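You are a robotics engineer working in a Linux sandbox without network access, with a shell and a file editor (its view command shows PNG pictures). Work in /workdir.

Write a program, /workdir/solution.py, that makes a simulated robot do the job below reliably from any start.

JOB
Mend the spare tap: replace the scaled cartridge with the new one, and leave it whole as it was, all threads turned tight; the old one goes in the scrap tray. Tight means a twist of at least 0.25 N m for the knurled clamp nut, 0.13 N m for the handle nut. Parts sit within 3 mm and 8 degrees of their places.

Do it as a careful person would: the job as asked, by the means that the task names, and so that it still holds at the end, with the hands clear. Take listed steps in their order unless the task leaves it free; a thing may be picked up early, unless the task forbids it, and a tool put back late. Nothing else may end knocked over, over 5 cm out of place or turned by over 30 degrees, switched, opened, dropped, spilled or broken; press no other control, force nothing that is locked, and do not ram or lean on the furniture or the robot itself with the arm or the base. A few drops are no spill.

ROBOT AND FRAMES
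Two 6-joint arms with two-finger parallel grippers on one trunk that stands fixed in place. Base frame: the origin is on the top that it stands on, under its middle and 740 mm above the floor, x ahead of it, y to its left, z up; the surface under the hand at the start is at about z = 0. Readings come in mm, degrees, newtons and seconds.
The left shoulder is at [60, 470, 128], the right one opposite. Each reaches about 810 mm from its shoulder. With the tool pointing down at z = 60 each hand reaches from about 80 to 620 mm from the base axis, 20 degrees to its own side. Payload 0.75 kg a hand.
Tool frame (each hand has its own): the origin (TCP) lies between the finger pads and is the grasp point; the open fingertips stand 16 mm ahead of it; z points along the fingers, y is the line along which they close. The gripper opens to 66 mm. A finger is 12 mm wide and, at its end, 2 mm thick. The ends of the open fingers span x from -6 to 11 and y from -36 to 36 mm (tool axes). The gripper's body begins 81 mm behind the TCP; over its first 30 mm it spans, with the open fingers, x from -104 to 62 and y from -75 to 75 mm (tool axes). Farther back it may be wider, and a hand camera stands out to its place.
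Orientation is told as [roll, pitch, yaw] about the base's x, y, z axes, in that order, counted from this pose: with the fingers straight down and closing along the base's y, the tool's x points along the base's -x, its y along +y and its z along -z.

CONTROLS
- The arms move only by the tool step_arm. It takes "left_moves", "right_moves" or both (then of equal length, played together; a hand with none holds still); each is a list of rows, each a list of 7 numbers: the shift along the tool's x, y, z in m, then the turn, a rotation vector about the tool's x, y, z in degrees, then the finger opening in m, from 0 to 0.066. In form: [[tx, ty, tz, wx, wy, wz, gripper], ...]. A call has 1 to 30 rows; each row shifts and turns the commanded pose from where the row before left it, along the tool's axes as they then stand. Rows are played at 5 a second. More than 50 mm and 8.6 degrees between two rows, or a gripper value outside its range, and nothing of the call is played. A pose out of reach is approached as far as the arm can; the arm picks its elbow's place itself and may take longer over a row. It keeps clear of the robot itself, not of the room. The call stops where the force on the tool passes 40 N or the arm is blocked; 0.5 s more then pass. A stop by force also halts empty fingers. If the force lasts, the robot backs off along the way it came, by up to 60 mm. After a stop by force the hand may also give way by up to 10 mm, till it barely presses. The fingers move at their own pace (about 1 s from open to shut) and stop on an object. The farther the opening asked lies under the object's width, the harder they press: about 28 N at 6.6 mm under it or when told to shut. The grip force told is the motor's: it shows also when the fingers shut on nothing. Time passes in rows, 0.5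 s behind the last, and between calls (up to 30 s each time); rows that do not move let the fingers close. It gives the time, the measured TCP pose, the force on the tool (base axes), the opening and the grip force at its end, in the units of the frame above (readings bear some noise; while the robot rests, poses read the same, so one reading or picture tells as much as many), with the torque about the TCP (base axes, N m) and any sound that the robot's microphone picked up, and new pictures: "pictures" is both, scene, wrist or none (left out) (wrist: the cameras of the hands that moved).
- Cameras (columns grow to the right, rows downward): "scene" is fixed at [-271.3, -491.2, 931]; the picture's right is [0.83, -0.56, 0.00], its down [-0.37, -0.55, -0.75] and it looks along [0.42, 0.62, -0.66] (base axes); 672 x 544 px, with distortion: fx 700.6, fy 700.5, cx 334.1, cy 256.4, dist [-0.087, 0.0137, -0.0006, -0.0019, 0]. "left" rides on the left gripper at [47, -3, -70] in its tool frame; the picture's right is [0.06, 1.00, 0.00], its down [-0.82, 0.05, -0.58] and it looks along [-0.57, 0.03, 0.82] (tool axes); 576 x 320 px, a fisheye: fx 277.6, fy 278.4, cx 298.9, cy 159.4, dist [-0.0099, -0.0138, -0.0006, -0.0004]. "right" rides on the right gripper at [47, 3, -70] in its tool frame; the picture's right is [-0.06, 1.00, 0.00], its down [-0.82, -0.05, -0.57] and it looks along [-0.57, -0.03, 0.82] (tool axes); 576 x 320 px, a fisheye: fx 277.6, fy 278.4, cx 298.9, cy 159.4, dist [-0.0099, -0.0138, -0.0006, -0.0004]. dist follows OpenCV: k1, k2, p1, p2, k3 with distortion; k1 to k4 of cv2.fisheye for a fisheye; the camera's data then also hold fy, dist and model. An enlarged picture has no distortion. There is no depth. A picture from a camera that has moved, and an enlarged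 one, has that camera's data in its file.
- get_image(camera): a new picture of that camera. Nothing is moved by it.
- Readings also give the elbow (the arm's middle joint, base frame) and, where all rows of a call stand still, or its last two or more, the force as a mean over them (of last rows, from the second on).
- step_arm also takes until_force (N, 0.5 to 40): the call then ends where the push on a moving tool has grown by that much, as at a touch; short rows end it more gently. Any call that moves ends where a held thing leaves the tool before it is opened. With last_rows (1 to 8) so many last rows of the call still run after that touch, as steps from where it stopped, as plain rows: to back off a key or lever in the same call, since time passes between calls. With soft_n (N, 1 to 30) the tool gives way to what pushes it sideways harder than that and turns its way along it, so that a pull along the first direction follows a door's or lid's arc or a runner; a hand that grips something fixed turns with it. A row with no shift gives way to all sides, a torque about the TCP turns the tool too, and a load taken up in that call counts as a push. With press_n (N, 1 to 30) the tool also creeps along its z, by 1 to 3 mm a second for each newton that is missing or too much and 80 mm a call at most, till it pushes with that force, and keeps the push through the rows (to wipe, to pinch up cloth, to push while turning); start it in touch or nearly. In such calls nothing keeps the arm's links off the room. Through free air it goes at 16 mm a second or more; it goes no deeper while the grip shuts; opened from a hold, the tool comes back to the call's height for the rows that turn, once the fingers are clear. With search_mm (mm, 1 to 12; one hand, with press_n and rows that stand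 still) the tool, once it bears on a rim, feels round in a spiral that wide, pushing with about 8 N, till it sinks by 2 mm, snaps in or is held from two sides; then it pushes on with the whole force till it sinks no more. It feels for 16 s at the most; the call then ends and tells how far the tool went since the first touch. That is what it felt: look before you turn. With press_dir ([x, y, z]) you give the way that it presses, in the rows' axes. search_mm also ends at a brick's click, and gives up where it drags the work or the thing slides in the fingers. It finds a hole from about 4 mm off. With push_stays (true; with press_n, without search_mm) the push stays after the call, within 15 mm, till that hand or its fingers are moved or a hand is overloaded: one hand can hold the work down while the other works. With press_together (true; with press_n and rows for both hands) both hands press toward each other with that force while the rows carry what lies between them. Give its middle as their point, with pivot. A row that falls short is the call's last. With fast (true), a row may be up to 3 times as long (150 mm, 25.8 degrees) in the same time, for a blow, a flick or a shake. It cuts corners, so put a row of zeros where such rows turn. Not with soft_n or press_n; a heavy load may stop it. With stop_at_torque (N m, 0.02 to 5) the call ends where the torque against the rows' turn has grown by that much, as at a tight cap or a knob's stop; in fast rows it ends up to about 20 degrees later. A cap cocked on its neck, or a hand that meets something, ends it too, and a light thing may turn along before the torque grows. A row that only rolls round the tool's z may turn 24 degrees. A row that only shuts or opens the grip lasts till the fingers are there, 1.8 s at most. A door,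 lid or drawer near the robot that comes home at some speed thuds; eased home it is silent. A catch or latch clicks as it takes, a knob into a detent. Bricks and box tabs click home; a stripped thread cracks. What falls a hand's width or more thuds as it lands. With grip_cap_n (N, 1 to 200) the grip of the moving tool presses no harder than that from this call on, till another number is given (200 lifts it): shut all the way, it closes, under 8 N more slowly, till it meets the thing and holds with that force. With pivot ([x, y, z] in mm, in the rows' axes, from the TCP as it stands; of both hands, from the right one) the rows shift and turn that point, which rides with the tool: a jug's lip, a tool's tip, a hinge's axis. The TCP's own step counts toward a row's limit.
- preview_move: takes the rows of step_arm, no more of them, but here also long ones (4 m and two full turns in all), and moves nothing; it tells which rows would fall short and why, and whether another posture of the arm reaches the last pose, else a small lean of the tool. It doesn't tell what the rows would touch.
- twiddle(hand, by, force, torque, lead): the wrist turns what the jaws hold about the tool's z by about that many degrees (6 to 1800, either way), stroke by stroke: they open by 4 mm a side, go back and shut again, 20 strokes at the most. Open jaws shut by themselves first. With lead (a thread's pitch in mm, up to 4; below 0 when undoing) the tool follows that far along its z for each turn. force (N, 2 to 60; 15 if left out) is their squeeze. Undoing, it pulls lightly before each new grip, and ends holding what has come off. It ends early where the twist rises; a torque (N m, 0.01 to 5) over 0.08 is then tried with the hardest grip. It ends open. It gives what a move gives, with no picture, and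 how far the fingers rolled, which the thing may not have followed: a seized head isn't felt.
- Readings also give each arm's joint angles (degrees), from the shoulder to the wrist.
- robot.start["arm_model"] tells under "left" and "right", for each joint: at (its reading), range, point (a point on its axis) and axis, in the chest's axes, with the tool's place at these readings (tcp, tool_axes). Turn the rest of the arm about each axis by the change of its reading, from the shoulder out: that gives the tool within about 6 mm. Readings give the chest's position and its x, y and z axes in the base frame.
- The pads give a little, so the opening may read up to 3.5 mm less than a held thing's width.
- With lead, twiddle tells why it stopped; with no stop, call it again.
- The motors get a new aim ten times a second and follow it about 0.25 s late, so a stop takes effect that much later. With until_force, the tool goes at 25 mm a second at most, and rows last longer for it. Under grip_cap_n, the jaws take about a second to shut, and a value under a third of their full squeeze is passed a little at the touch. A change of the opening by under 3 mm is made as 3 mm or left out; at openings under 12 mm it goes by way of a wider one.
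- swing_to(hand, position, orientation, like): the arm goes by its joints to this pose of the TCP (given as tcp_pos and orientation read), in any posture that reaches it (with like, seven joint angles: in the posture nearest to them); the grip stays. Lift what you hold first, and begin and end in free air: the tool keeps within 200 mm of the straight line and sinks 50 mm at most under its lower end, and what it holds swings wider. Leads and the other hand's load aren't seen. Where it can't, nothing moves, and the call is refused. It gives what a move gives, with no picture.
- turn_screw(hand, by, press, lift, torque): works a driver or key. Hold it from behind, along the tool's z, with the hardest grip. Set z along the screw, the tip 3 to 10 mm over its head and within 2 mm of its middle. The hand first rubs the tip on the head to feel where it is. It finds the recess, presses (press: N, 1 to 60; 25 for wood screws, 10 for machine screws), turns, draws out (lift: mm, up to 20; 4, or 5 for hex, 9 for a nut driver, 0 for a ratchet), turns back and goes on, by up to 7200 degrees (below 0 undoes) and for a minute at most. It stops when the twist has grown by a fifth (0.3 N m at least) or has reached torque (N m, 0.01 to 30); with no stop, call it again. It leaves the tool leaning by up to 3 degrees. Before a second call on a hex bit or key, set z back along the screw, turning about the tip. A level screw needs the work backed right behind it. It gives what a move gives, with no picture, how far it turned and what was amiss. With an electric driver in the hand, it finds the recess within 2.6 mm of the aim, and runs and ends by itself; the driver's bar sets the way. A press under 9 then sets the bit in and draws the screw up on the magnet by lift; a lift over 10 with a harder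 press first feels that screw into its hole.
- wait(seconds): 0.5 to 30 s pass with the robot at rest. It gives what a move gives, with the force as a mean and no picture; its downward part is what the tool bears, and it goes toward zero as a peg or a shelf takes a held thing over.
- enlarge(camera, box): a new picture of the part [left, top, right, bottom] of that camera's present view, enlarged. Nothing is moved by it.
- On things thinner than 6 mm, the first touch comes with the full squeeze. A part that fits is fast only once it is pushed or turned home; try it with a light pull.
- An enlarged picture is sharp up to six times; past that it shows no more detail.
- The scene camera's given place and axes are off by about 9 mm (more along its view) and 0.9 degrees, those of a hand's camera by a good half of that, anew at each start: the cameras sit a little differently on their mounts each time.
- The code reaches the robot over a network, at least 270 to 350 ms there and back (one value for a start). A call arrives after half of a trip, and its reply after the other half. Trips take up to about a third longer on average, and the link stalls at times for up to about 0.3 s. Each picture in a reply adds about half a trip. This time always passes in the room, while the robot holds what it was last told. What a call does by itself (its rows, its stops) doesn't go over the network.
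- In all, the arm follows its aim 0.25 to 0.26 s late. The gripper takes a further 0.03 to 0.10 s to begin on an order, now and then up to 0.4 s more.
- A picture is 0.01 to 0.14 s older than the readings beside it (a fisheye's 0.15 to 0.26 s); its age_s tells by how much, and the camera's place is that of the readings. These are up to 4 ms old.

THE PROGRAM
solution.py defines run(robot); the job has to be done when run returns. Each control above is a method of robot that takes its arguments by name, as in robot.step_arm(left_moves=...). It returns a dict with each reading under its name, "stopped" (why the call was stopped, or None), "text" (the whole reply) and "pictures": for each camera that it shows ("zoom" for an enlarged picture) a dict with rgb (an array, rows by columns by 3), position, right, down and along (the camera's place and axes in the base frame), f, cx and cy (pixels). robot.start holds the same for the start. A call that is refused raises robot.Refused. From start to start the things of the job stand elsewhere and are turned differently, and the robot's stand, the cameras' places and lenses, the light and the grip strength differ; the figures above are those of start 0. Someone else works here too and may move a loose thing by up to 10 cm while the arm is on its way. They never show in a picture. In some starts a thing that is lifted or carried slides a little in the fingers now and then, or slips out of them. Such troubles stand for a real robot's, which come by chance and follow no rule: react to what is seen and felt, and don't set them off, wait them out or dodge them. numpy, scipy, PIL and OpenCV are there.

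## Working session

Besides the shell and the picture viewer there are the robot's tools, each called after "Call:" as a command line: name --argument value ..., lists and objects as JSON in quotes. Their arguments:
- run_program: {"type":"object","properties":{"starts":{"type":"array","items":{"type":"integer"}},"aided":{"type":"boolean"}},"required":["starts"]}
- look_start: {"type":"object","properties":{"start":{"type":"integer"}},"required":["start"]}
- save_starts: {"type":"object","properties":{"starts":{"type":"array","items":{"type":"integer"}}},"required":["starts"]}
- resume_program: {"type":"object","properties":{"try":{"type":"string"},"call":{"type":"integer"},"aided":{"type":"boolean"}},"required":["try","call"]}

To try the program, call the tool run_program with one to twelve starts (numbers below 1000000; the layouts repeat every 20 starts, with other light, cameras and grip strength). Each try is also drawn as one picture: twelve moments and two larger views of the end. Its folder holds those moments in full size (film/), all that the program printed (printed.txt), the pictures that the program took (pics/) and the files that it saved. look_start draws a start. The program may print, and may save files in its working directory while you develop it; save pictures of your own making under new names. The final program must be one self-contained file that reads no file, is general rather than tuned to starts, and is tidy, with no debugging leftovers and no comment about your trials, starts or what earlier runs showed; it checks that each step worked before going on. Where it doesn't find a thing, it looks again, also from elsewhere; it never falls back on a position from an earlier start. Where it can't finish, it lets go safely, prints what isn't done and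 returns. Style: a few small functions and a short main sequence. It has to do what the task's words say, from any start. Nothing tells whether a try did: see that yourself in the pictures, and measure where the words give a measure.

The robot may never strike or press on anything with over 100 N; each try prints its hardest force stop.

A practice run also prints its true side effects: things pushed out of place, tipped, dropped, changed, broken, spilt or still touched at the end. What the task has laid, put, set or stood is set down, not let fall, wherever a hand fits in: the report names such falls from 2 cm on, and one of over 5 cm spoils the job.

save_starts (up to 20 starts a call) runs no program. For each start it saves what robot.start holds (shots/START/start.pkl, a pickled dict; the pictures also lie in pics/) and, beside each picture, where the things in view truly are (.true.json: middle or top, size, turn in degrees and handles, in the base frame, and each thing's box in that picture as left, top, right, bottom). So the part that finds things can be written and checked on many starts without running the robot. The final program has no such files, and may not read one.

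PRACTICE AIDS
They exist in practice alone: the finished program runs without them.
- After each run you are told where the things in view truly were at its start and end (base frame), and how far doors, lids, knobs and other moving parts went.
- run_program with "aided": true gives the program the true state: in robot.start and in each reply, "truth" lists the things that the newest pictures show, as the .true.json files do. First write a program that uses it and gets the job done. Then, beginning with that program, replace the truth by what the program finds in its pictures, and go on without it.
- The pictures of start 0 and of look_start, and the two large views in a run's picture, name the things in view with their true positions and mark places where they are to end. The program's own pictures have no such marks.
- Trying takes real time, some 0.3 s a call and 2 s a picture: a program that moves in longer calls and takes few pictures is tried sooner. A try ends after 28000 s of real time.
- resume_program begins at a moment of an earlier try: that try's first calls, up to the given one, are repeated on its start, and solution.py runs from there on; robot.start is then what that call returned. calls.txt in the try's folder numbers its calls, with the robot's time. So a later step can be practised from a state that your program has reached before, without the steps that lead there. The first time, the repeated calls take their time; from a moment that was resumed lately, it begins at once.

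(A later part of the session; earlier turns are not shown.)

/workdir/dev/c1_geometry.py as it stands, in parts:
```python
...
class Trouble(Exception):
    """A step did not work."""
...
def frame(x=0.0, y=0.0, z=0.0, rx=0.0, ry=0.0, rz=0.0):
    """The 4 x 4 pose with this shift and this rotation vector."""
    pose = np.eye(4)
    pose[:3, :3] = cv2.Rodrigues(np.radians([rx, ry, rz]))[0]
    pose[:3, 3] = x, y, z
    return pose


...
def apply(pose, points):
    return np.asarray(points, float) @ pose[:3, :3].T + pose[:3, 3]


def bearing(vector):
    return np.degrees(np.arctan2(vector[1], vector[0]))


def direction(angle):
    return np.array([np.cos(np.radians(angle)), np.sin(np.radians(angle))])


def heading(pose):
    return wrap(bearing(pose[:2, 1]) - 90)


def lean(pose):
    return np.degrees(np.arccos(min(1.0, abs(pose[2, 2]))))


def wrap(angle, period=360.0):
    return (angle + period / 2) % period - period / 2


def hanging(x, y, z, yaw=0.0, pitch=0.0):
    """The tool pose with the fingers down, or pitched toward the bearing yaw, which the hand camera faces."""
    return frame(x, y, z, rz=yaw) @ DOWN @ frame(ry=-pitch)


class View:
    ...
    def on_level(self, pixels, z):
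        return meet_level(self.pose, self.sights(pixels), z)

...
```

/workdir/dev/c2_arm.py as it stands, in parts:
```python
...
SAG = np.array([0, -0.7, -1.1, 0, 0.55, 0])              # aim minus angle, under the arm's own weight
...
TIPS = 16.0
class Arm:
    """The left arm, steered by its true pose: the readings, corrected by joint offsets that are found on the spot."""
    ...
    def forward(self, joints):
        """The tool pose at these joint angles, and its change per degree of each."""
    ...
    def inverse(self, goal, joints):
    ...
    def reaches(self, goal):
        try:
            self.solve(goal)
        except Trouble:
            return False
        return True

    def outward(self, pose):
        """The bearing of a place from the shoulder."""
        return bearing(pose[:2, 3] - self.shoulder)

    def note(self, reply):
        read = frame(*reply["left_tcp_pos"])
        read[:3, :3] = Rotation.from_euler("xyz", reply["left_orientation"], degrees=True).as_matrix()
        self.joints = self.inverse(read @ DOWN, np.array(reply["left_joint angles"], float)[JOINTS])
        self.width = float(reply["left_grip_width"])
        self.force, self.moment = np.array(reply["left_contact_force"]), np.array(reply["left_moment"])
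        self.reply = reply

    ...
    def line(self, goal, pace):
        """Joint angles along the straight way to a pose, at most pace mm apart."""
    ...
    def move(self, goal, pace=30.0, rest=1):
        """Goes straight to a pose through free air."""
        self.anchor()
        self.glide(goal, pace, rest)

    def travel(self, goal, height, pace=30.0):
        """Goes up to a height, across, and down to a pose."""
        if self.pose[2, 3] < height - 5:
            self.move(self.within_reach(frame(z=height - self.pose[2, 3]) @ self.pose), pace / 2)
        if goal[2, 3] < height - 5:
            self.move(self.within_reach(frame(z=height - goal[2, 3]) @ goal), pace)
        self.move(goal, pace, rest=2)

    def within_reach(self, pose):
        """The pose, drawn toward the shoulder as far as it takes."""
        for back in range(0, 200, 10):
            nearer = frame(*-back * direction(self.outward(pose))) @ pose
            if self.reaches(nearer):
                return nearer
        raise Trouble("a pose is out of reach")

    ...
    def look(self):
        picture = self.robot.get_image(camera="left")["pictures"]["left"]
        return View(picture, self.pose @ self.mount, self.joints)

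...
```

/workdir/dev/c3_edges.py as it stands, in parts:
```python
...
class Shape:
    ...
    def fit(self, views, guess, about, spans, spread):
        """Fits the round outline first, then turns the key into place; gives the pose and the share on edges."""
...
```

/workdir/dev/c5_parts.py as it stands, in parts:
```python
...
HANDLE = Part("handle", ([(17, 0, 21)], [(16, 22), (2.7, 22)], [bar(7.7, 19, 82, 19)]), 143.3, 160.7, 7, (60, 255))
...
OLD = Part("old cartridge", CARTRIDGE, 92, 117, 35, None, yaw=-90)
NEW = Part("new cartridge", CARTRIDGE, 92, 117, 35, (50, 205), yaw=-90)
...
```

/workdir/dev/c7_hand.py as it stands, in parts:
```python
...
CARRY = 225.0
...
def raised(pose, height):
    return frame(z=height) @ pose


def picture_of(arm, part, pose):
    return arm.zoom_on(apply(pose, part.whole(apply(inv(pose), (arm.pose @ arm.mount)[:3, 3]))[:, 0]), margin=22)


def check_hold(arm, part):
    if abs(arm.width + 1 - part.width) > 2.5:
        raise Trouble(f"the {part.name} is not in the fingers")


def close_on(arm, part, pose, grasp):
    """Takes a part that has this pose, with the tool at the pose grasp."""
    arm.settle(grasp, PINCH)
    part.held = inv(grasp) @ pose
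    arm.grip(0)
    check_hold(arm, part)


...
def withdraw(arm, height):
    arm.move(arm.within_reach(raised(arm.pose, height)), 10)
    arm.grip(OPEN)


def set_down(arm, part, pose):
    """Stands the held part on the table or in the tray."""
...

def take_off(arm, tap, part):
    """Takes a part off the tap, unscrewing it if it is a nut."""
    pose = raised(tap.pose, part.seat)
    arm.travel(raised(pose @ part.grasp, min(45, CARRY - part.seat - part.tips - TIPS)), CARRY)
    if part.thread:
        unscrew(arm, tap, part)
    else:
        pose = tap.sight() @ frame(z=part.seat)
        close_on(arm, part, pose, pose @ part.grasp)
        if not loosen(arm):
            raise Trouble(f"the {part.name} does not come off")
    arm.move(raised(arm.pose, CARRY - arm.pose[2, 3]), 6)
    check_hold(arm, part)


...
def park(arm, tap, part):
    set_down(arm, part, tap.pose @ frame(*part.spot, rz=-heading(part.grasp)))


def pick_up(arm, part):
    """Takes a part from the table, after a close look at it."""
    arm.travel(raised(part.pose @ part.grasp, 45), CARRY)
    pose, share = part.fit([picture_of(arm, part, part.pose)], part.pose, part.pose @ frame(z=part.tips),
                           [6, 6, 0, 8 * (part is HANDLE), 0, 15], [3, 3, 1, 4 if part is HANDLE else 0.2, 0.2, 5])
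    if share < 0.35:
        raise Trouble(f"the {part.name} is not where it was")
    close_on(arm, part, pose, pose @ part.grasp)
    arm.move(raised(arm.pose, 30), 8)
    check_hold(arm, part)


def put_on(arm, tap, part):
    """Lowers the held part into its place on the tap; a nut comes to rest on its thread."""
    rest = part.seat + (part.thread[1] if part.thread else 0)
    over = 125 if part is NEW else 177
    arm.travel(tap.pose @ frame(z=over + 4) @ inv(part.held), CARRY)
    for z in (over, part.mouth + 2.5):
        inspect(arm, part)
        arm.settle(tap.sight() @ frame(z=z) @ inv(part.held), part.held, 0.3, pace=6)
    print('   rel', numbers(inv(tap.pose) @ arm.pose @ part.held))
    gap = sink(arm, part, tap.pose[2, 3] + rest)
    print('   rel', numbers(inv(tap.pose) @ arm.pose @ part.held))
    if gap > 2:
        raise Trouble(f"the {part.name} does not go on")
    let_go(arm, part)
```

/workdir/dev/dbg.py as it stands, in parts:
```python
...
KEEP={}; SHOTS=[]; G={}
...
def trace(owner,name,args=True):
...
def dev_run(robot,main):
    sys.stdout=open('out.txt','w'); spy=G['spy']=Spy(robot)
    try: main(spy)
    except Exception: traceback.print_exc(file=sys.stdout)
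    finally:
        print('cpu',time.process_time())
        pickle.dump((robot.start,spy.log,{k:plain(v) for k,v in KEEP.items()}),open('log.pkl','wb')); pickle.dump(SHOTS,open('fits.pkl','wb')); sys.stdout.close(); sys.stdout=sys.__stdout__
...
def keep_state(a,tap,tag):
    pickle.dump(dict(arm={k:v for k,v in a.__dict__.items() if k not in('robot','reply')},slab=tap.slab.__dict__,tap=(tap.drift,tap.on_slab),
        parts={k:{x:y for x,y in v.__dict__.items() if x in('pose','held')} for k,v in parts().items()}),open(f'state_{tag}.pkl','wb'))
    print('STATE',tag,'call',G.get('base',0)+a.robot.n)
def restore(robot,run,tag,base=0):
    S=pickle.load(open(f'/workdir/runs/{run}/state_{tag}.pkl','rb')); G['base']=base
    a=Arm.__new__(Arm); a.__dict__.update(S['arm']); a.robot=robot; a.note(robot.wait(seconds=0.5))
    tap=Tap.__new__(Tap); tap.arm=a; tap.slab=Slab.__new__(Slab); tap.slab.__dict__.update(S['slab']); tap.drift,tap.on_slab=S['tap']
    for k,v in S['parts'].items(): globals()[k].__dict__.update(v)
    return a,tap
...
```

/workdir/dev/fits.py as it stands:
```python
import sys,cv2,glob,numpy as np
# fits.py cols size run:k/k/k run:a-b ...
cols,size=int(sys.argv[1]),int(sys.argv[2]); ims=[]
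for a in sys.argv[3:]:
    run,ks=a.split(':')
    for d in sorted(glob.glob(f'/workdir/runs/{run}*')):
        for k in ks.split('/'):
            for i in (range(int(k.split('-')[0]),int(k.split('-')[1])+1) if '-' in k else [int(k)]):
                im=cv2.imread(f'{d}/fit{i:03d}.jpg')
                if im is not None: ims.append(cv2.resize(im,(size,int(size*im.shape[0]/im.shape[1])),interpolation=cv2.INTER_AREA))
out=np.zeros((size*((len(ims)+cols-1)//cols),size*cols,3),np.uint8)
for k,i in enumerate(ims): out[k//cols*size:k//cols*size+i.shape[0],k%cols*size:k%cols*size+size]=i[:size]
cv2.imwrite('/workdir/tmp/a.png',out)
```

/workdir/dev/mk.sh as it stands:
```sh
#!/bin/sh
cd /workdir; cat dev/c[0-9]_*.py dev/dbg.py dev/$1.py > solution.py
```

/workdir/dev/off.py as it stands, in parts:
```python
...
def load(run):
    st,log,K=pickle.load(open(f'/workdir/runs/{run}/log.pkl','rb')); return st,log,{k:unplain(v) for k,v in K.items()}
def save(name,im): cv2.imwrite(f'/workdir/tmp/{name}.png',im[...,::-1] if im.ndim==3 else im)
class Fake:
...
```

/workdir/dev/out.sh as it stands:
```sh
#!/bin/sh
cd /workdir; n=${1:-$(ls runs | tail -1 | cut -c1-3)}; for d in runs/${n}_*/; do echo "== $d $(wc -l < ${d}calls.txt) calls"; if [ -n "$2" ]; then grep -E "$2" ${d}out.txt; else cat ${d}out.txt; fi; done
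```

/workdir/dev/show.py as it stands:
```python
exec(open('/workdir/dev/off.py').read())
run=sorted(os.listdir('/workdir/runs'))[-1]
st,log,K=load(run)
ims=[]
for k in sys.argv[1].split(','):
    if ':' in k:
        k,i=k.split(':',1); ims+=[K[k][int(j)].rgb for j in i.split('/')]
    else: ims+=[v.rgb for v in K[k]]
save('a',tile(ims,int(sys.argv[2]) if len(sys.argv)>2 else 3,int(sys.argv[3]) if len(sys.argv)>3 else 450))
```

Call:
resume_program --try "020_start0" --call 253

```text
start 0: the program ran to its end; ended at 600 s after 58 calls; force stops 0; side effects: none; picture: runs/021_start0/film.png
truly, at the start (base frame, mm): new cartridge middle [69.0, 69.0, 41.0], turned -1.0 degrees; tap handle middle [270.0, 237.0, 154.0], turned -180.0 degrees; dome cover middle [270.0, 202.0, 117.0], turned 180.0 degrees; handle nut middle [270.0, 203.0, 174.0], turned -180.0 degrees; scrap top [287.0, -13.0, 4.0], turned 125.0 degrees; water filter base middle [270.0, -518.0, 34.0], turned -90.0 degrees; housing seal middle [405.0, -427.0, 19.0], turned -90.0 degrees; housing seal middle [405.0, -517.0, 19.0], turned -90.0 degrees; sediment cartridge middle [305.0, -282.0, 50.0], turned -90.0 degrees; seal rest middle [405.0, -517.0, 8.0], turned -90.0 degrees; carbon cartridge middle [205.0, -282.0, 50.0], turned -90.0 degrees; mineral cartridge middle [405.0, -282.0, 50.0], turned -90.0 degrees; housing seal middle [405.0, -607.0, 19.0], turned -90.0 degrees; spare tap body middle [270.0, 243.0, 58.0], turned 180.0 degrees; leaflet middle [576.0, -517.0, 133.0], turned -90.0 degrees; flow knob middle [325.0, -203.0, 13.0], turned -90.0 degrees
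truly, at the end (base frame, mm): new cartridge middle [69.0, 69.0, 41.0], turned -1.0 degrees; stop ring middle [271.0, 458.0, 5.0], turned 90.0 degrees; tap handle middle [370.0, 458.0, 9.0], turned 91.0 degrees; knurled clamp nut middle [327.0, 526.0, 11.0], turned -93.0 degrees; dome cover middle [388.0, 529.0, 25.0], turned 90.0 degrees; handle nut middle [269.0, 528.0, 9.0], turned -90.0 degrees; scaled cartridge middle [287.0, -8.0, 45.0], turned -179.0 degrees; scrap top [288.0, -14.0, 4.0], turned 125.0 degrees; flow knob middle [325.0, -203.0, 13.0], turned -90.0 degrees; inlet elbow middle [225.0, -194.0, 18.0], turned -90.0 degrees; sediment cartridge middle [305.0, -282.0, 50.0], turned -90.0 degrees; mineral cartridge middle [405.0, -282.0, 50.0], turned -90.0 degrees; carbon cartridge middle [205.0, -282.0, 50.0], turned -90.0 degrees; scrap tray middle [288.0, -14.0, 11.0], turned 125.0 degrees; small plastic tub middle [105.0, -137.0, 32.0], turned -85.0 degrees; housing seal middle [405.0, -427.0, 19.0], turned -90.0 degrees
```

```bash
cd /workdir; sh dev/out.sh | cut -c1-170; rm -f tmp/a.png; python3 dev/show.py tray,look 2 576; cp tmp/a.png tmp/b.png; python3 dev/fits.py 4 400 021:0-7 2>/dev/null
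```

```text
== runs/021_start0/ 311 calls
find_tray -> [299.76  -7.37] n 4 t 511
 sight -> [280.48 208.66  -0.51   0.19  -0.03   0.15] n 7 t 516
  settle [280.03 208.91 145.6   89.9  145.92  -7.6 ] [ 0.  0. 13.  0.  0.  0.] -> (0.27, 5) n 13 t 526
 close_on old cartridge [280.43 208.36  91.49   0.19  -0.03   0.15] [280.03 208.91 145.6   89.9  145.92  -7.6 ] -> None n 14 t 528
 loosen -> True n 18 t 533
take_off old cartridge -> None n 19 t 537
tray [299.76  -7.37] [306.67 -26.02]
   fit 0 old cartridge off [ 0.75  0.35  0.64  0.32 -2.18 -0.19] share 0.51
 inspect old cartridge -> None n 26 t 548
 settle [299.53  -7.87  64.92  90.98 147.23  -5.77] [   7.8     0.1    54.36  -91.17 -147.12    5.78] -> (1.22, 1) n 28 t 552
sink 1.6 n 29 p [298.87  -6.69  60.5 ] tilt [ 0.37 -7.47] yaw -63.3 F [-1.3  1.3  1.7] M [ 0.11  0.08 -0.02] w 19.7 dz -3.09
sink 0.9 n 30 p [298.96  -7.19  59.81] tilt [ 0.37 -7.57] yaw -63.3 F [ 0.6 -1.5  5. ] M [0.13 0.13 0.  ] w 19.7 dz -2.58
sink 0.8 n 31 p [299.06  -7.29  59.71] tilt [ 0.37 -7.57] yaw -63.3 F [ 0.6 -3.3  6.8] M [ 0.11  0.08 -0.01] w 19.7 dz -1.48
sink 0.8 n 32 p [299.15  -7.49  59.72] tilt [ 0.37 -7.67] yaw -63.4 F [-1.2  1.2  7.6] M [ 0.15  0.1  -0.02] w 19.7 dz -0.27
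sink 0.4 n 33 p [299.73  -8.39  59.35] tilt [ 0.36 -7.97] yaw -63.4 F [ 0.7 -2.1 10.4] M [0.12 0.12 0.  ] w 19.7 dz 0.56
 sink old cartridge 4.00 9 1.50 -> 0.43 n 33 t 559
set_down old cartridge [299.76  -7.37   4.     0.     0.     0.15] -> None n 37 t 566
STATE scrap call 290
patch [ 403.48 -708.2 ] 1051.7884343806654
  fit 1 new cartridge off [ 6.94  7.75  0.07  0.    0.   60.17] share 0.29
patch [ 336.6  -189.63] 784.4080570617225
  fit 2 new cartridge off [ -5.44  12.2    0.1    0.    -0.   -13.85] share 0.20
patch [ 337.06 -191.8 ] 865.9333463169169
  fit 3 new cartridge off [ 1.04  1.04 -0.04  0.   -0.   21.79] share 0.15
patch [87.98 80.88] 35.03357477881946
patch [ 407.59 -714.14] 1174.2617826620117
  fit 4 new cartridge off [-1.49  9.67 -0.01 -0.   -0.   82.93] share 0.29
patch [ 339.   -193.51] 764.6466550303157
  fit 5 new cartridge off [-8.19 13.13  0.06  0.   -0.    3.97] share 0.19
patch [ 240.07 -177.99] 58.722107512527145
patch [  441.72 -1067.86] 7638.344102459028
patch [  317.87 -1073.87] 9194.978870132938
patch [ 405.42 -695.52] 565.3129342505708
  fit 6 new cartridge off [ 8.75 11.43 -0.11 -0.    0.   67.73] share 0.42
patch [ 330.94 -173.66] 765.979795161169
  fit 7 new cartridge off [ -2.32   5.29  -0.49  -0.     0.   174.43] share 0.51
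search new cartridge -> [ 328.62 -168.37   -0.49   -0.      0.    174.43] n 55 t 590
  fit 8 new cartridge off [ 0.07  5.46 -0.73 -0.01  0.01 -0.56] share 0.27
 pick_up RAISES Trouble('the new cartridge is not where it was') n 58
Traceback (most recent call last):
  File "solution.py", line 1018, in dev_run
    try: main(spy)
         ~~~~^^^^^
  File "solution.py", line 1043, in main
    fetch(a,tap); keep_state(a,tap,'fetch')
    ~~~~~^^^^^^^
  File "solution.py", line 958, in fetch
    pick_up(arm, NEW)
    ~~~~~~~^^^^^^^^^^
  File "solution.py", line 993, in g
    try: r=f(*a,**k)
           ~^^^^^^^^
  File "solution.py", line 856, in pick_up
    raise Trouble(f"the {part.name} is not where it was")
<run_path>.Trouble: the new cartridge is not where it was
cpu 5.771611087
```

View /workdir/tmp/a.png

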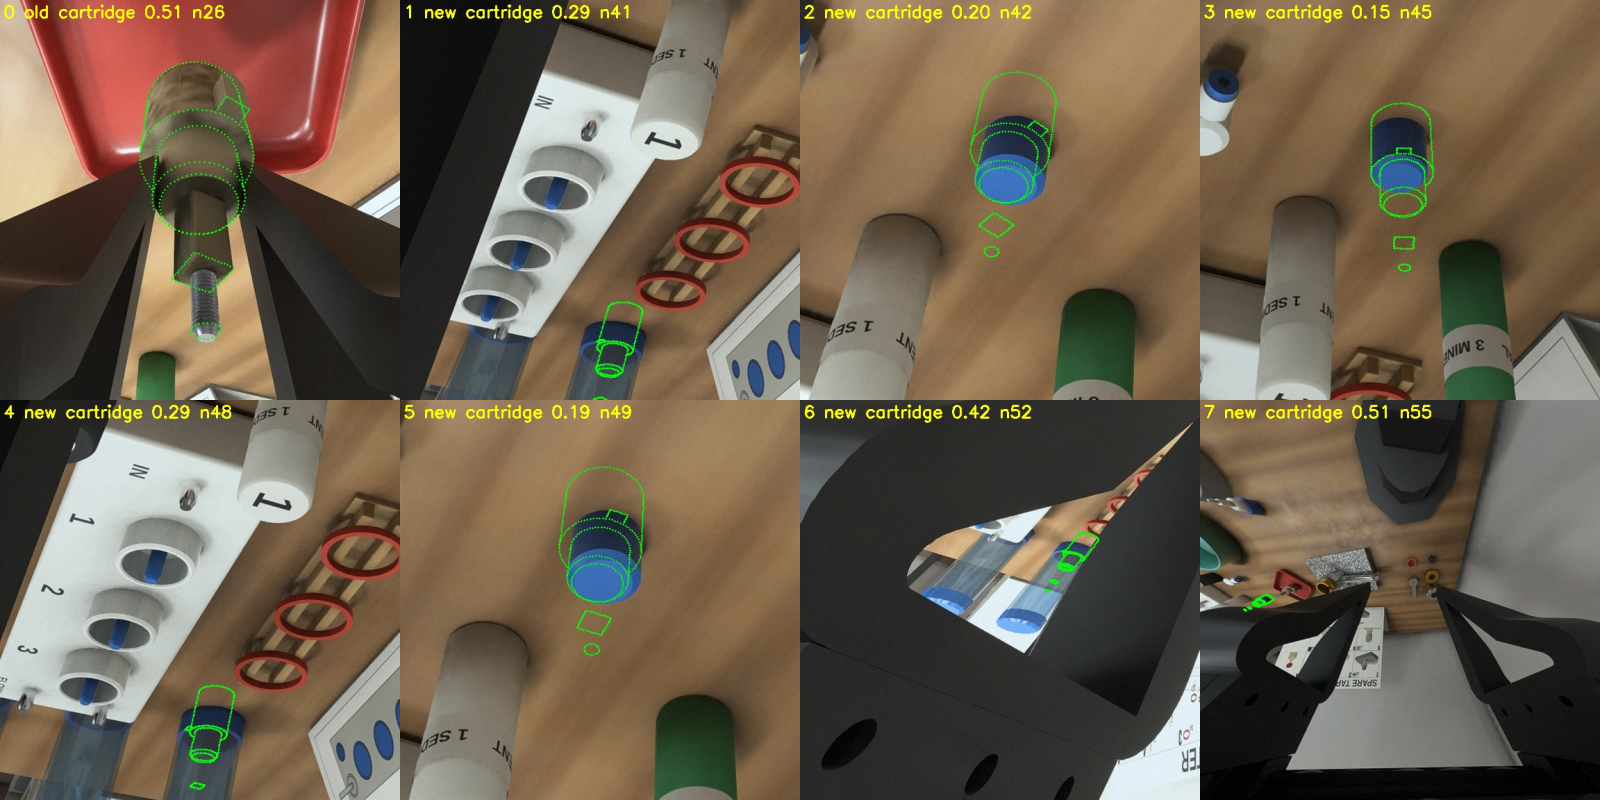

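View /workdir/tmp/b.png

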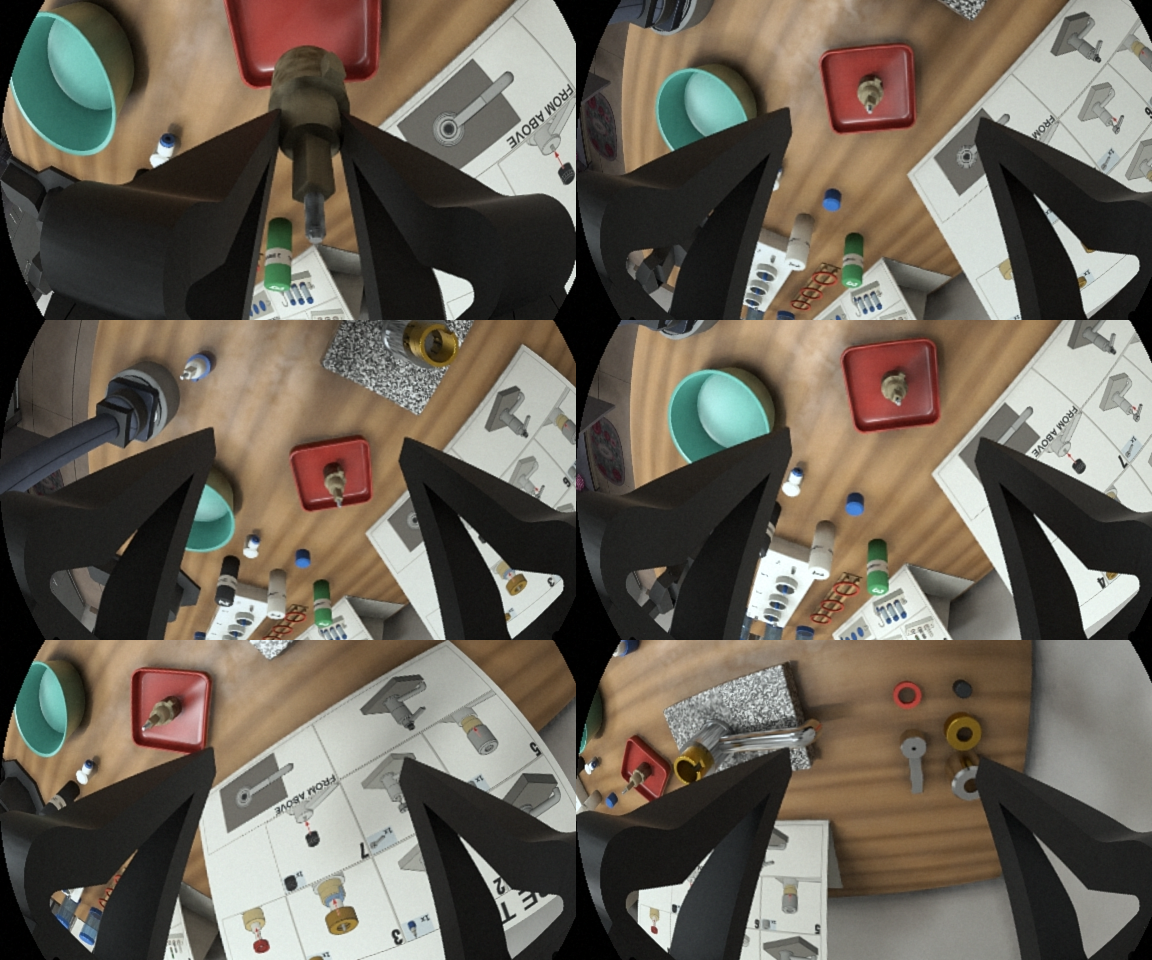

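```bash
cd /workdir; python3 - <<'E'
s=open('dev/c7_hand.py').read()
a=s.index('def pick_up'); b=s.index('def put_on')
s=s[:a]+s[b:]
s=s.replace('''def take_off(arm, tap, part):
    """Takes a part off the tap, unscrewing it if it is a nut."""
    pose = raised(tap.pose, part.seat)
    arm.travel(raised(pose @ part.grasp, min(45, CARRY - part.seat - part.tips - TIPS)), CARRY)
''','''def take_off(arm, tap, part, grasp):
    """Takes a part off the tap, unscrewing it if it is a nut."""
    arm.travel(tap.pose @ frame(z=min(part.seat + 45, CARRY - grasp[2, 3])) @ grasp, CARRY)
''').replace("close_on(arm, part, pose, pose @ part.grasp)\n        if not loosen","close_on(arm, part, pose, pose @ grasp)\n        if not loosen")
open('dev/c7_hand.py','w').write(s)
E
cat > dev/c8_swap.py <<'E'


# ---------------------------------------------------------------- things on the table

RED, BLUE = 2, 221
TRAY_FLOOR, TRAY_RIM = 4.0, 22.0
LOOKOUTS = ((-50, -20, 330, -90, 12), (-50, -20, 330, -90, 32), (-50, 20, 330, -90, -10),
            (-20, -100, 280, -130, 10), (-110, -60, 300, -50, 15))


def look_round(arm, tap, lookouts):
    for lookout in lookouts:
        arm.travel(arm.within_reach(tap.pose @ hanging(*lookout)), CARRY)
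        yield arm.look()


def patches(view, hue, z):
    """The hulls, on the level z, of what has this hue in a view."""
    colours = cv2.cvtColor(cv2.GaussianBlur(view.rgb, (0, 0), 0.7), cv2.COLOR_RGB2HSV_FULL).astype(float)
    mask = (abs(wrap(colours[..., 0] * 360 / 256 - hue)) < 12) & (colours[..., 1] > 90) & (colours[..., 2] > 25)
    mask = cv2.morphologyEx(mask.astype(np.uint8), cv2.MORPH_CLOSE, np.ones((5, 5)))
    lines = [line[:, 0] for line in cv2.findContours(mask, cv2.RETR_EXTERNAL, cv2.CHAIN_APPROX_NONE)[0] if len(line) > 8]
    return [cv2.convexHull(view.on_level(line, z)[:, :2].astype(np.float32))[:, 0] for line in lines]


def tray_middle(view):
    """The place in the scrap tray that lies farthest from its rim, or None."""
    for rim in patches(view, RED, TRAY_RIM):
        if 5000 < cv2.contourArea(rim) < 17000:
            places = rim.mean(axis=0) + np.mgrid[-40:41:2, -40:41:2].reshape(2, -1).T
            room = np.array([cv2.pointPolygonTest(rim, tuple(place), True) for place in places])
            if room.max() > 34:
                return places[room > room.max() - 2].mean(axis=0)


def leaning(part, yaw, pitch):
    """A grasp with the fingers leaning toward the bearing yaw."""
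    return hanging(0, 0, part.tips + 3, yaw, pitch) @ frame(x=-2, z=-TIPS)


def find_tray(arm, tap):
    """Carries the old cartridge to the scrap tray; gives the pose in which to stand it there."""
    def standing(middle):
        return frame(*middle, TRAY_FLOOR, rz=arm.outward(frame(*middle)) - heading(inv(OLD.held)))
    for view in look_round(arm, tap, LOOKOUTS):
        KEEP.setdefault('tray', []).append(view)
        middle = tray_middle(view)
        if middle is not None:
            short = frame(*-80 * direction(arm.outward(frame(*middle))), 100)
            arm.travel(arm.within_reach(short @ standing(middle) @ inv(OLD.held)), CARRY)
            KEEP['tray'].append(arm.look())
            print('tray', middle, tray_middle(KEEP['tray'][-1]))
            middle = tray_middle(KEEP['tray'][-1])
            if middle is not None:
                return standing(middle)
    raise Trouble("the scrap tray was not found")


def sightings(arm, tap, part):
    """Poses at which a part seems to stand: where it was left, then whatever looks like it."""
    if part.pose is not None:
        yield part.pose
    for view in look_round(arm, tap, LOOKOUTS):
        KEEP.setdefault('look', []).append(view)
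        found = []
        for hull in patches(view, BLUE, 18):
            guess = frame(*hull.mean(axis=0))
            sight = apply(inv(view.pose), guess[:3, 3])
            print('patch', hull.mean(axis=0), cv2.contourArea(hull), sight)
            if cv2.contourArea(hull) < 4000 and norm(sight) < 600 and norm(sight[:2]) < sight[2]:
                found.append(part.fit([picture_of(arm, part, guess)], guess, guess, [20, 20, 0, 0, 0, 180], [5, 5, 1, 0.1, 0.1, 5]))
        yield from (pose for pose, share in sorted(found, key=lambda fit: -fit[1]) if share > 0.4)


def grasp_at(arm, part, pose):
    """The tool pose for taking a part: upright, or leaning if it stands near the robot's mast or far off."""
    if norm(pose[:2, 3]) < 190:
        return frame(*pose[:3, 3]) @ leaning(part, bearing(-pose[:2, 3]), 35)
    grasps = [pose @ frame(rz=turn) @ part.grasp for turn in (0, 15, -15)]
    grasps += [frame(*pose[:3, 3]) @ leaning(part, arm.outward(pose), pitch) for pitch in (20, 30, 40, 50)]
    return next((grasp for grasp in grasps if arm.reaches(raised(grasp, 50)) and arm.reaches(grasp)), None)


def locate(arm, tap, part):
    """Brings the open hand over a part that stands on the table; gives the part's pose."""
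    for pose in sightings(arm, tap, part):
        grasp = grasp_at(arm, part, pose)
        if grasp is None:
            continue
        arm.travel(raised(grasp, 50), CARRY)
        tips = 4.0 if part is HANDLE else 0.0
        pose, share = part.fit([picture_of(arm, part, pose)], pose, pose @ frame(z=part.tips),
                               [6, 6, 0, 2 * tips, 0, 180 if part is NEW else 15], [3, 3, 1, 0.2 + tips, 0.2, 5])
        if share > 0.4:
            return pose
    raise Trouble(f"the {part.name} was not found")


def pick_up(arm, tap, part):
    """Takes a part from the table with the hand upright, by way of its spot if it has to be fetched."""
    for _ in range(3):
        pose = locate(arm, tap, part)
        grasp = grasp_at(arm, part, pose)
        arm.move(raised(grasp, 50))
        close_on(arm, part, pose, grasp)
        arm.move(raised(grasp, 30), 8)
        check_hold(arm, part)
        if lean(grasp) < 15:
            return
        park(arm, tap, part)
    raise Trouble(f"the {part.name} could not be taken")
E
python3 - <<'E'
s=open('/workdir/dev/c7_hand.py').read()
s=s.replace("set_down(arm, part, tap.pose @ frame(*part.spot, rz=-heading(part.grasp)))","set_down(arm, part, tap.pose @ frame(*part.spot, rz=-heading(inv(part.held))))")
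open('/workdir/dev/c7_hand.py','w').write(s)
E
cat > dev/e3.py <<'E'
def main(robot):
    a,tap=restore(robot,'020_start0','clamp_nut',253)
    for n in ('close_on','inspect','loosen','sink','set_down','take_off','find_tray','locate','pick_up','put_on'): trace(globals(),n)
    trace(Tap,'sight'); trace(Arm,'settle')
    take_off(a,tap,OLD,leaning(OLD,-60,25)); set_down(a,OLD,find_tray(a,tap)); keep_state(a,tap,'scrap')
    pick_up(a,tap,NEW); keep_state(a,tap,'picked')
    put_on(a,tap,NEW); withdraw(a,60); keep_state(a,tap,'in')
def run(robot): dev_run(robot,main)
E
sh dev/mk.sh e3
```

```text
(no output)
```

Call:
resume_program --try "020_start0" --call 253

```text
start 0: the program ran to its end; ended at 559 s after 34 calls; force stops 0; side effects: tp old is still touched; tp old does not stay where it was left; picture: runs/022_start0/film.png
truly, at the start (base frame, mm): new cartridge middle [69.0, 69.0, 41.0], turned -1.0 degrees; tap handle middle [270.0, 237.0, 154.0], turned -180.0 degrees; dome cover middle [270.0, 202.0, 117.0], turned 180.0 degrees; handle nut middle [270.0, 203.0, 174.0], turned -180.0 degrees; scrap top [287.0, -13.0, 4.0], turned 125.0 degrees; water filter base middle [270.0, -518.0, 34.0], turned -90.0 degrees; housing seal middle [405.0, -427.0, 19.0], turned -90.0 degrees; housing seal middle [405.0, -517.0, 19.0], turned -90.0 degrees; sediment cartridge middle [305.0, -282.0, 50.0], turned -90.0 degrees; seal rest middle [405.0, -517.0, 8.0], turned -90.0 degrees; carbon cartridge middle [205.0, -282.0, 50.0], turned -90.0 degrees; mineral cartridge middle [405.0, -282.0, 50.0], turned -90.0 degrees; housing seal middle [405.0, -607.0, 19.0], turned -90.0 degrees; spare tap body middle [270.0, 243.0, 58.0], turned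 180.0 degrees; leaflet middle [576.0, -517.0, 133.0], turned -90.0 degrees; flow knob middle [325.0, -203.0, 13.0], turned -90.0 degrees
truly, at the end (base frame, mm): new cartridge middle [69.0, 69.0, 41.0], turned -1.0 degrees; stop ring middle [271.0, 458.0, 5.0], turned 90.0 degrees; tap handle middle [370.0, 458.0, 9.0], turned 91.0 degrees; knurled clamp nut middle [327.0, 526.0, 11.0], turned -93.0 degrees; dome cover middle [388.0, 529.0, 25.0], turned 90.0 degrees; handle nut middle [269.0, 528.0, 9.0], turned -90.0 degrees; scaled cartridge middle [289.0, -10.0, 49.0], turned 179.0 degrees; scrap top [287.0, -13.0, 4.0], turned 125.0 degrees; scrap tray middle [287.0, -13.0, 11.0], turned 125.0 degrees; flow knob middle [325.0, -203.0, 13.0], turned -90.0 degrees; inlet elbow middle [225.0, -194.0, 18.0], turned -90.0 degrees; small plastic tub middle [105.0, -137.0, 32.0], turned -85.0 degrees; spare tap body middle [270.0, 243.0, 58.0], turned 180.0 degrees; leaflet middle [524.0, 92.0, 133.0], turned -97.0 degrees; sediment cartridge middle [305.0, -282.0, 50.0], turned -90.0 degrees; carbon cartridge middle [205.0, -282.0, 50.0], turned -90.0 degrees
```

```bash
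cd /workdir; sh dev/out.sh | cut -c1-170; rm -f tmp/a.png; python3 dev/show.py tray 2 576
```

```text
== runs/022_start0/ 287 calls
 sight -> [279.95 208.87  -0.61   0.61   0.07   0.3 ] n 5 t 512
  settle [277.64 211.6  144.78  78.63 136.86 -16.72] [ 0.  0. 13.  0.  0.  0.] -> (0.33, 5) n 11 t 521
 close_on old cartridge [280.07 207.9   91.39   0.61   0.07   0.3 ] [277.64 211.6  144.78  78.63 136.86 -16.72] -> None n 12 t 523
 loosen -> True n 16 t 528
take_off old cartridge [ -2.47   4.29  53.35  78.71 136.34 -17.45] -> None n 17 t 532
tray [309.66  -5.81] [297.51  -5.24]
find_tray -> [297.51  -5.24   4.     0.     0.    -3.46] n 24 t 543
   fit 0 old cartridge off [ 1.69  0.27 -0.57 -0.17 -3.59  0.39] share 0.54
 inspect old cartridge -> None n 28 t 550
 settle [296.23  -3.17  63.76  84.31 137.31 -16.32] [  17.37    0.5    50.93  -80.01 -139.56   15.52] -> (1.22, 3) n 32 t 556
sink 5.7 n 33 p [298.79  -4.13  63.43] tilt [ -0.2  -21.66] yaw -63.4 F [-0.2 -0.7  1.1] M [ 0.06  0.09 -0.01] w 19.7 dz 2.66
sink 6.0 n 34 p [299.25  -5.33  63.77] tilt [ -0.2  -22.06] yaw -63.4 F [ 1.2 -0.3  2.8] M [0.11 0.13 0.02] w 19.7 dz 5.00
 sink old cartridge 4.00 9 1.50 -> 6.04 n 34 t 559
 set_down RAISES Trouble('the old cartridge could not be set down') n 34
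Traceback (most recent call last):
  File "solution.py", line 1031, in dev_run
    try: main(spy)
         ~~~~^^^^^
  File "solution.py", line 1055, in main
    take_off(a,tap,OLD,leaning(OLD,-60,25)); set_down(a,OLD,find_tray(a,tap)); keep_state(a,tap,'scrap')
                                             ~~~~~~~~^^^^^^^^^^^^^^^^^^^^^^^^
  File "solution.py", line 1006, in g
    try: r=f(*a,**k)
           ~^^^^^^^^
  File "solution.py", line 804, in set_down
    raise Trouble(f"the {part.name} could not be set down")
<run_path>.Trouble: the old cartridge could not be set down
cpu 2.303791498
```

View /workdir/tmp/a.png

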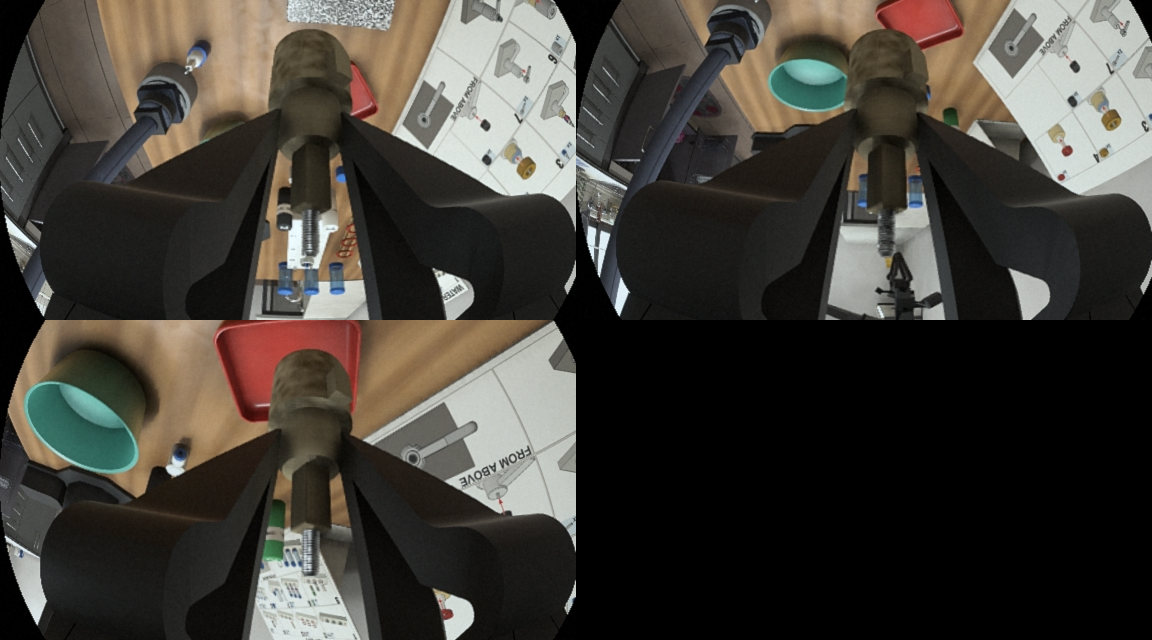

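```bash
cd /workdir; cat > tmp/t3.py <<'E'
exec(open('/workdir/dev/off.py').read())
def series(run):
    st,log,K=load(run); a=Arm(Fake(st)); cmd=a.forward(a.joints+SAG)[0]; aim=a.joints+SAG; out=[]; prev=a.joints
    for name,k,r in log:
        if name!='step_arm': continue
        for row in k['left_moves']:
            cmd=cmd@frame(*np.array(row[:3])*1000,*row[3:6]); aim=a.inverse(cmd,aim)
        a.note(r); J=a.forward(a.joints)[1]
        tau=-(J[:3].T@a.force/np.radians(1)/1000+J[3:].T@a.moment)
        rest=sum(1 for row in k['left_moves'][::-1][:2] if not any(row[:6]))
        out.append(np.r_[aim-a.joints,tau,a.joints,a.joints-prev,rest,len(k['left_moves'])]); prev=a.joints
    return np.array(out)
for run in ('020_start0','020_start7'):
    D=series(run); np.save(f'tmp/{run}.npy',D); print(run,len(D))
    for j in range(6):
        e,t,q=D[:,j],D[:,6+j],D[:,12:18]
        r=np.radians(q)
        A=np.c_[t,np.ones(len(t))]; c=np.linalg.lstsq(A,e,rcond=None)[0]
        A2=np.c_[A,np.sin(r[:,1]),np.cos(r[:,1]),np.sin(r[:,1]+r[:,2]),np.cos(r[:,1]+r[:,2])]; c2=np.linalg.lstsq(A2,e,rcond=None)[0]
        mv=abs(D[:,18+j])>0.3; sg=np.sign(D[mv,18+j])
        print(j,'e std %.2f'%e.std(),'c',c,'res %.3f'%(e-A@c).std(),'c2',c2,'res %.3f'%(e-A2@c2).std(),'tau+ %.2f(%.2f) tau- %.2f(%.2f)'%(np.median(t[mv][sg>0]),t[mv][sg>0].std(),np.median(t[mv][sg<0]),t[mv][sg<0].std()))
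E
python3 tmp/t3.py
```

```text
020_start0 219
0 e std 0.31 c [0.14 0.04] res 0.308 c2 [ 0.2  -8.27 -0.36  7.45  1.08  0.32] res 0.226 tau+ 0.04(0.19) tau- -0.14(0.15)
1 e std 0.50 c [ 0.35 -1.1 ] res 0.421 c2 [ 0.43 -5.39 -0.98  5.41 -0.85  1.17] res 0.369 tau+ 0.58(0.57) tau- -0.72(0.55)
2 e std 0.59 c [ 0.2 -0.3] res 0.529 c2 [ 0.12  6.4   1.06 -7.12 -0.1  -1.74] res 0.322 tau+ 1.04(1.22) tau- -1.39(0.55)
3 e std 0.25 c [ 0.17 -0.16] res 0.249 c2 [ 0.11  4.87  0.   -4.08 -1.15 -0.21] res 0.174 tau+ 0.01(0.12) tau- -0.01(0.14)
4 e std 0.41 c [ 0.1  -0.04] res 0.401 c2 [ 0.13 -1.3  -0.41  2.59 -0.95  1.53] res 0.285 tau+ 0.08(0.58) tau- 0.03(0.64)
5 e std 0.39 c [4.22 0.46] res 0.378 c2 [  3.86 -10.78  -0.44   7.13   4.1   -1.22] res 0.311 tau+ 0.00(0.03) tau- -0.01(0.02)
020_start7 154
0 e std 0.12 c [0.15 0.08] res 0.117 c2 [ 0.14 -1.21  0.48  1.49 -0.24  0.06] res 0.102 tau+ 0.18(0.25) tau- -0.07(0.17)
1 e std 0.55 c [ 0.34 -0.96] res 0.434 c2 [ 0.29  5.22  0.18 -3.29 -3.01  0.59] res 0.410 tau+ 0.69(0.68) tau- -0.55(0.69)
2 e std 0.43 c [ 0.19 -0.59] res 0.352 c2 [ 0.15 -5.67 -0.38  2.6   2.37 -1.6 ] res 0.252 tau+ 1.04(0.97) tau- -1.81(0.74)
3 e std 0.21 c [-0.25 -0.07] res 0.207 c2 [-0.12  1.49 -0.71 -0.39 -1.12  0.11] res 0.158 tau+ -0.03(0.08) tau- 0.00(0.12)
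4 e std 0.35 c [-0.02  0.05] res 0.352 c2 [ 0.    3.69  0.46 -1.7  -1.82  1.53] res 0.231 tau+ -0.46(0.76) tau- 0.10(0.72)
5 e std 0.28 c [2.78 0.01] res 0.265 c2 [ 2.05 -2.46  0.56  2.01  0.48  0.25] res 0.228 tau+ 0.01(0.03) tau- -0.01(0.03)
```

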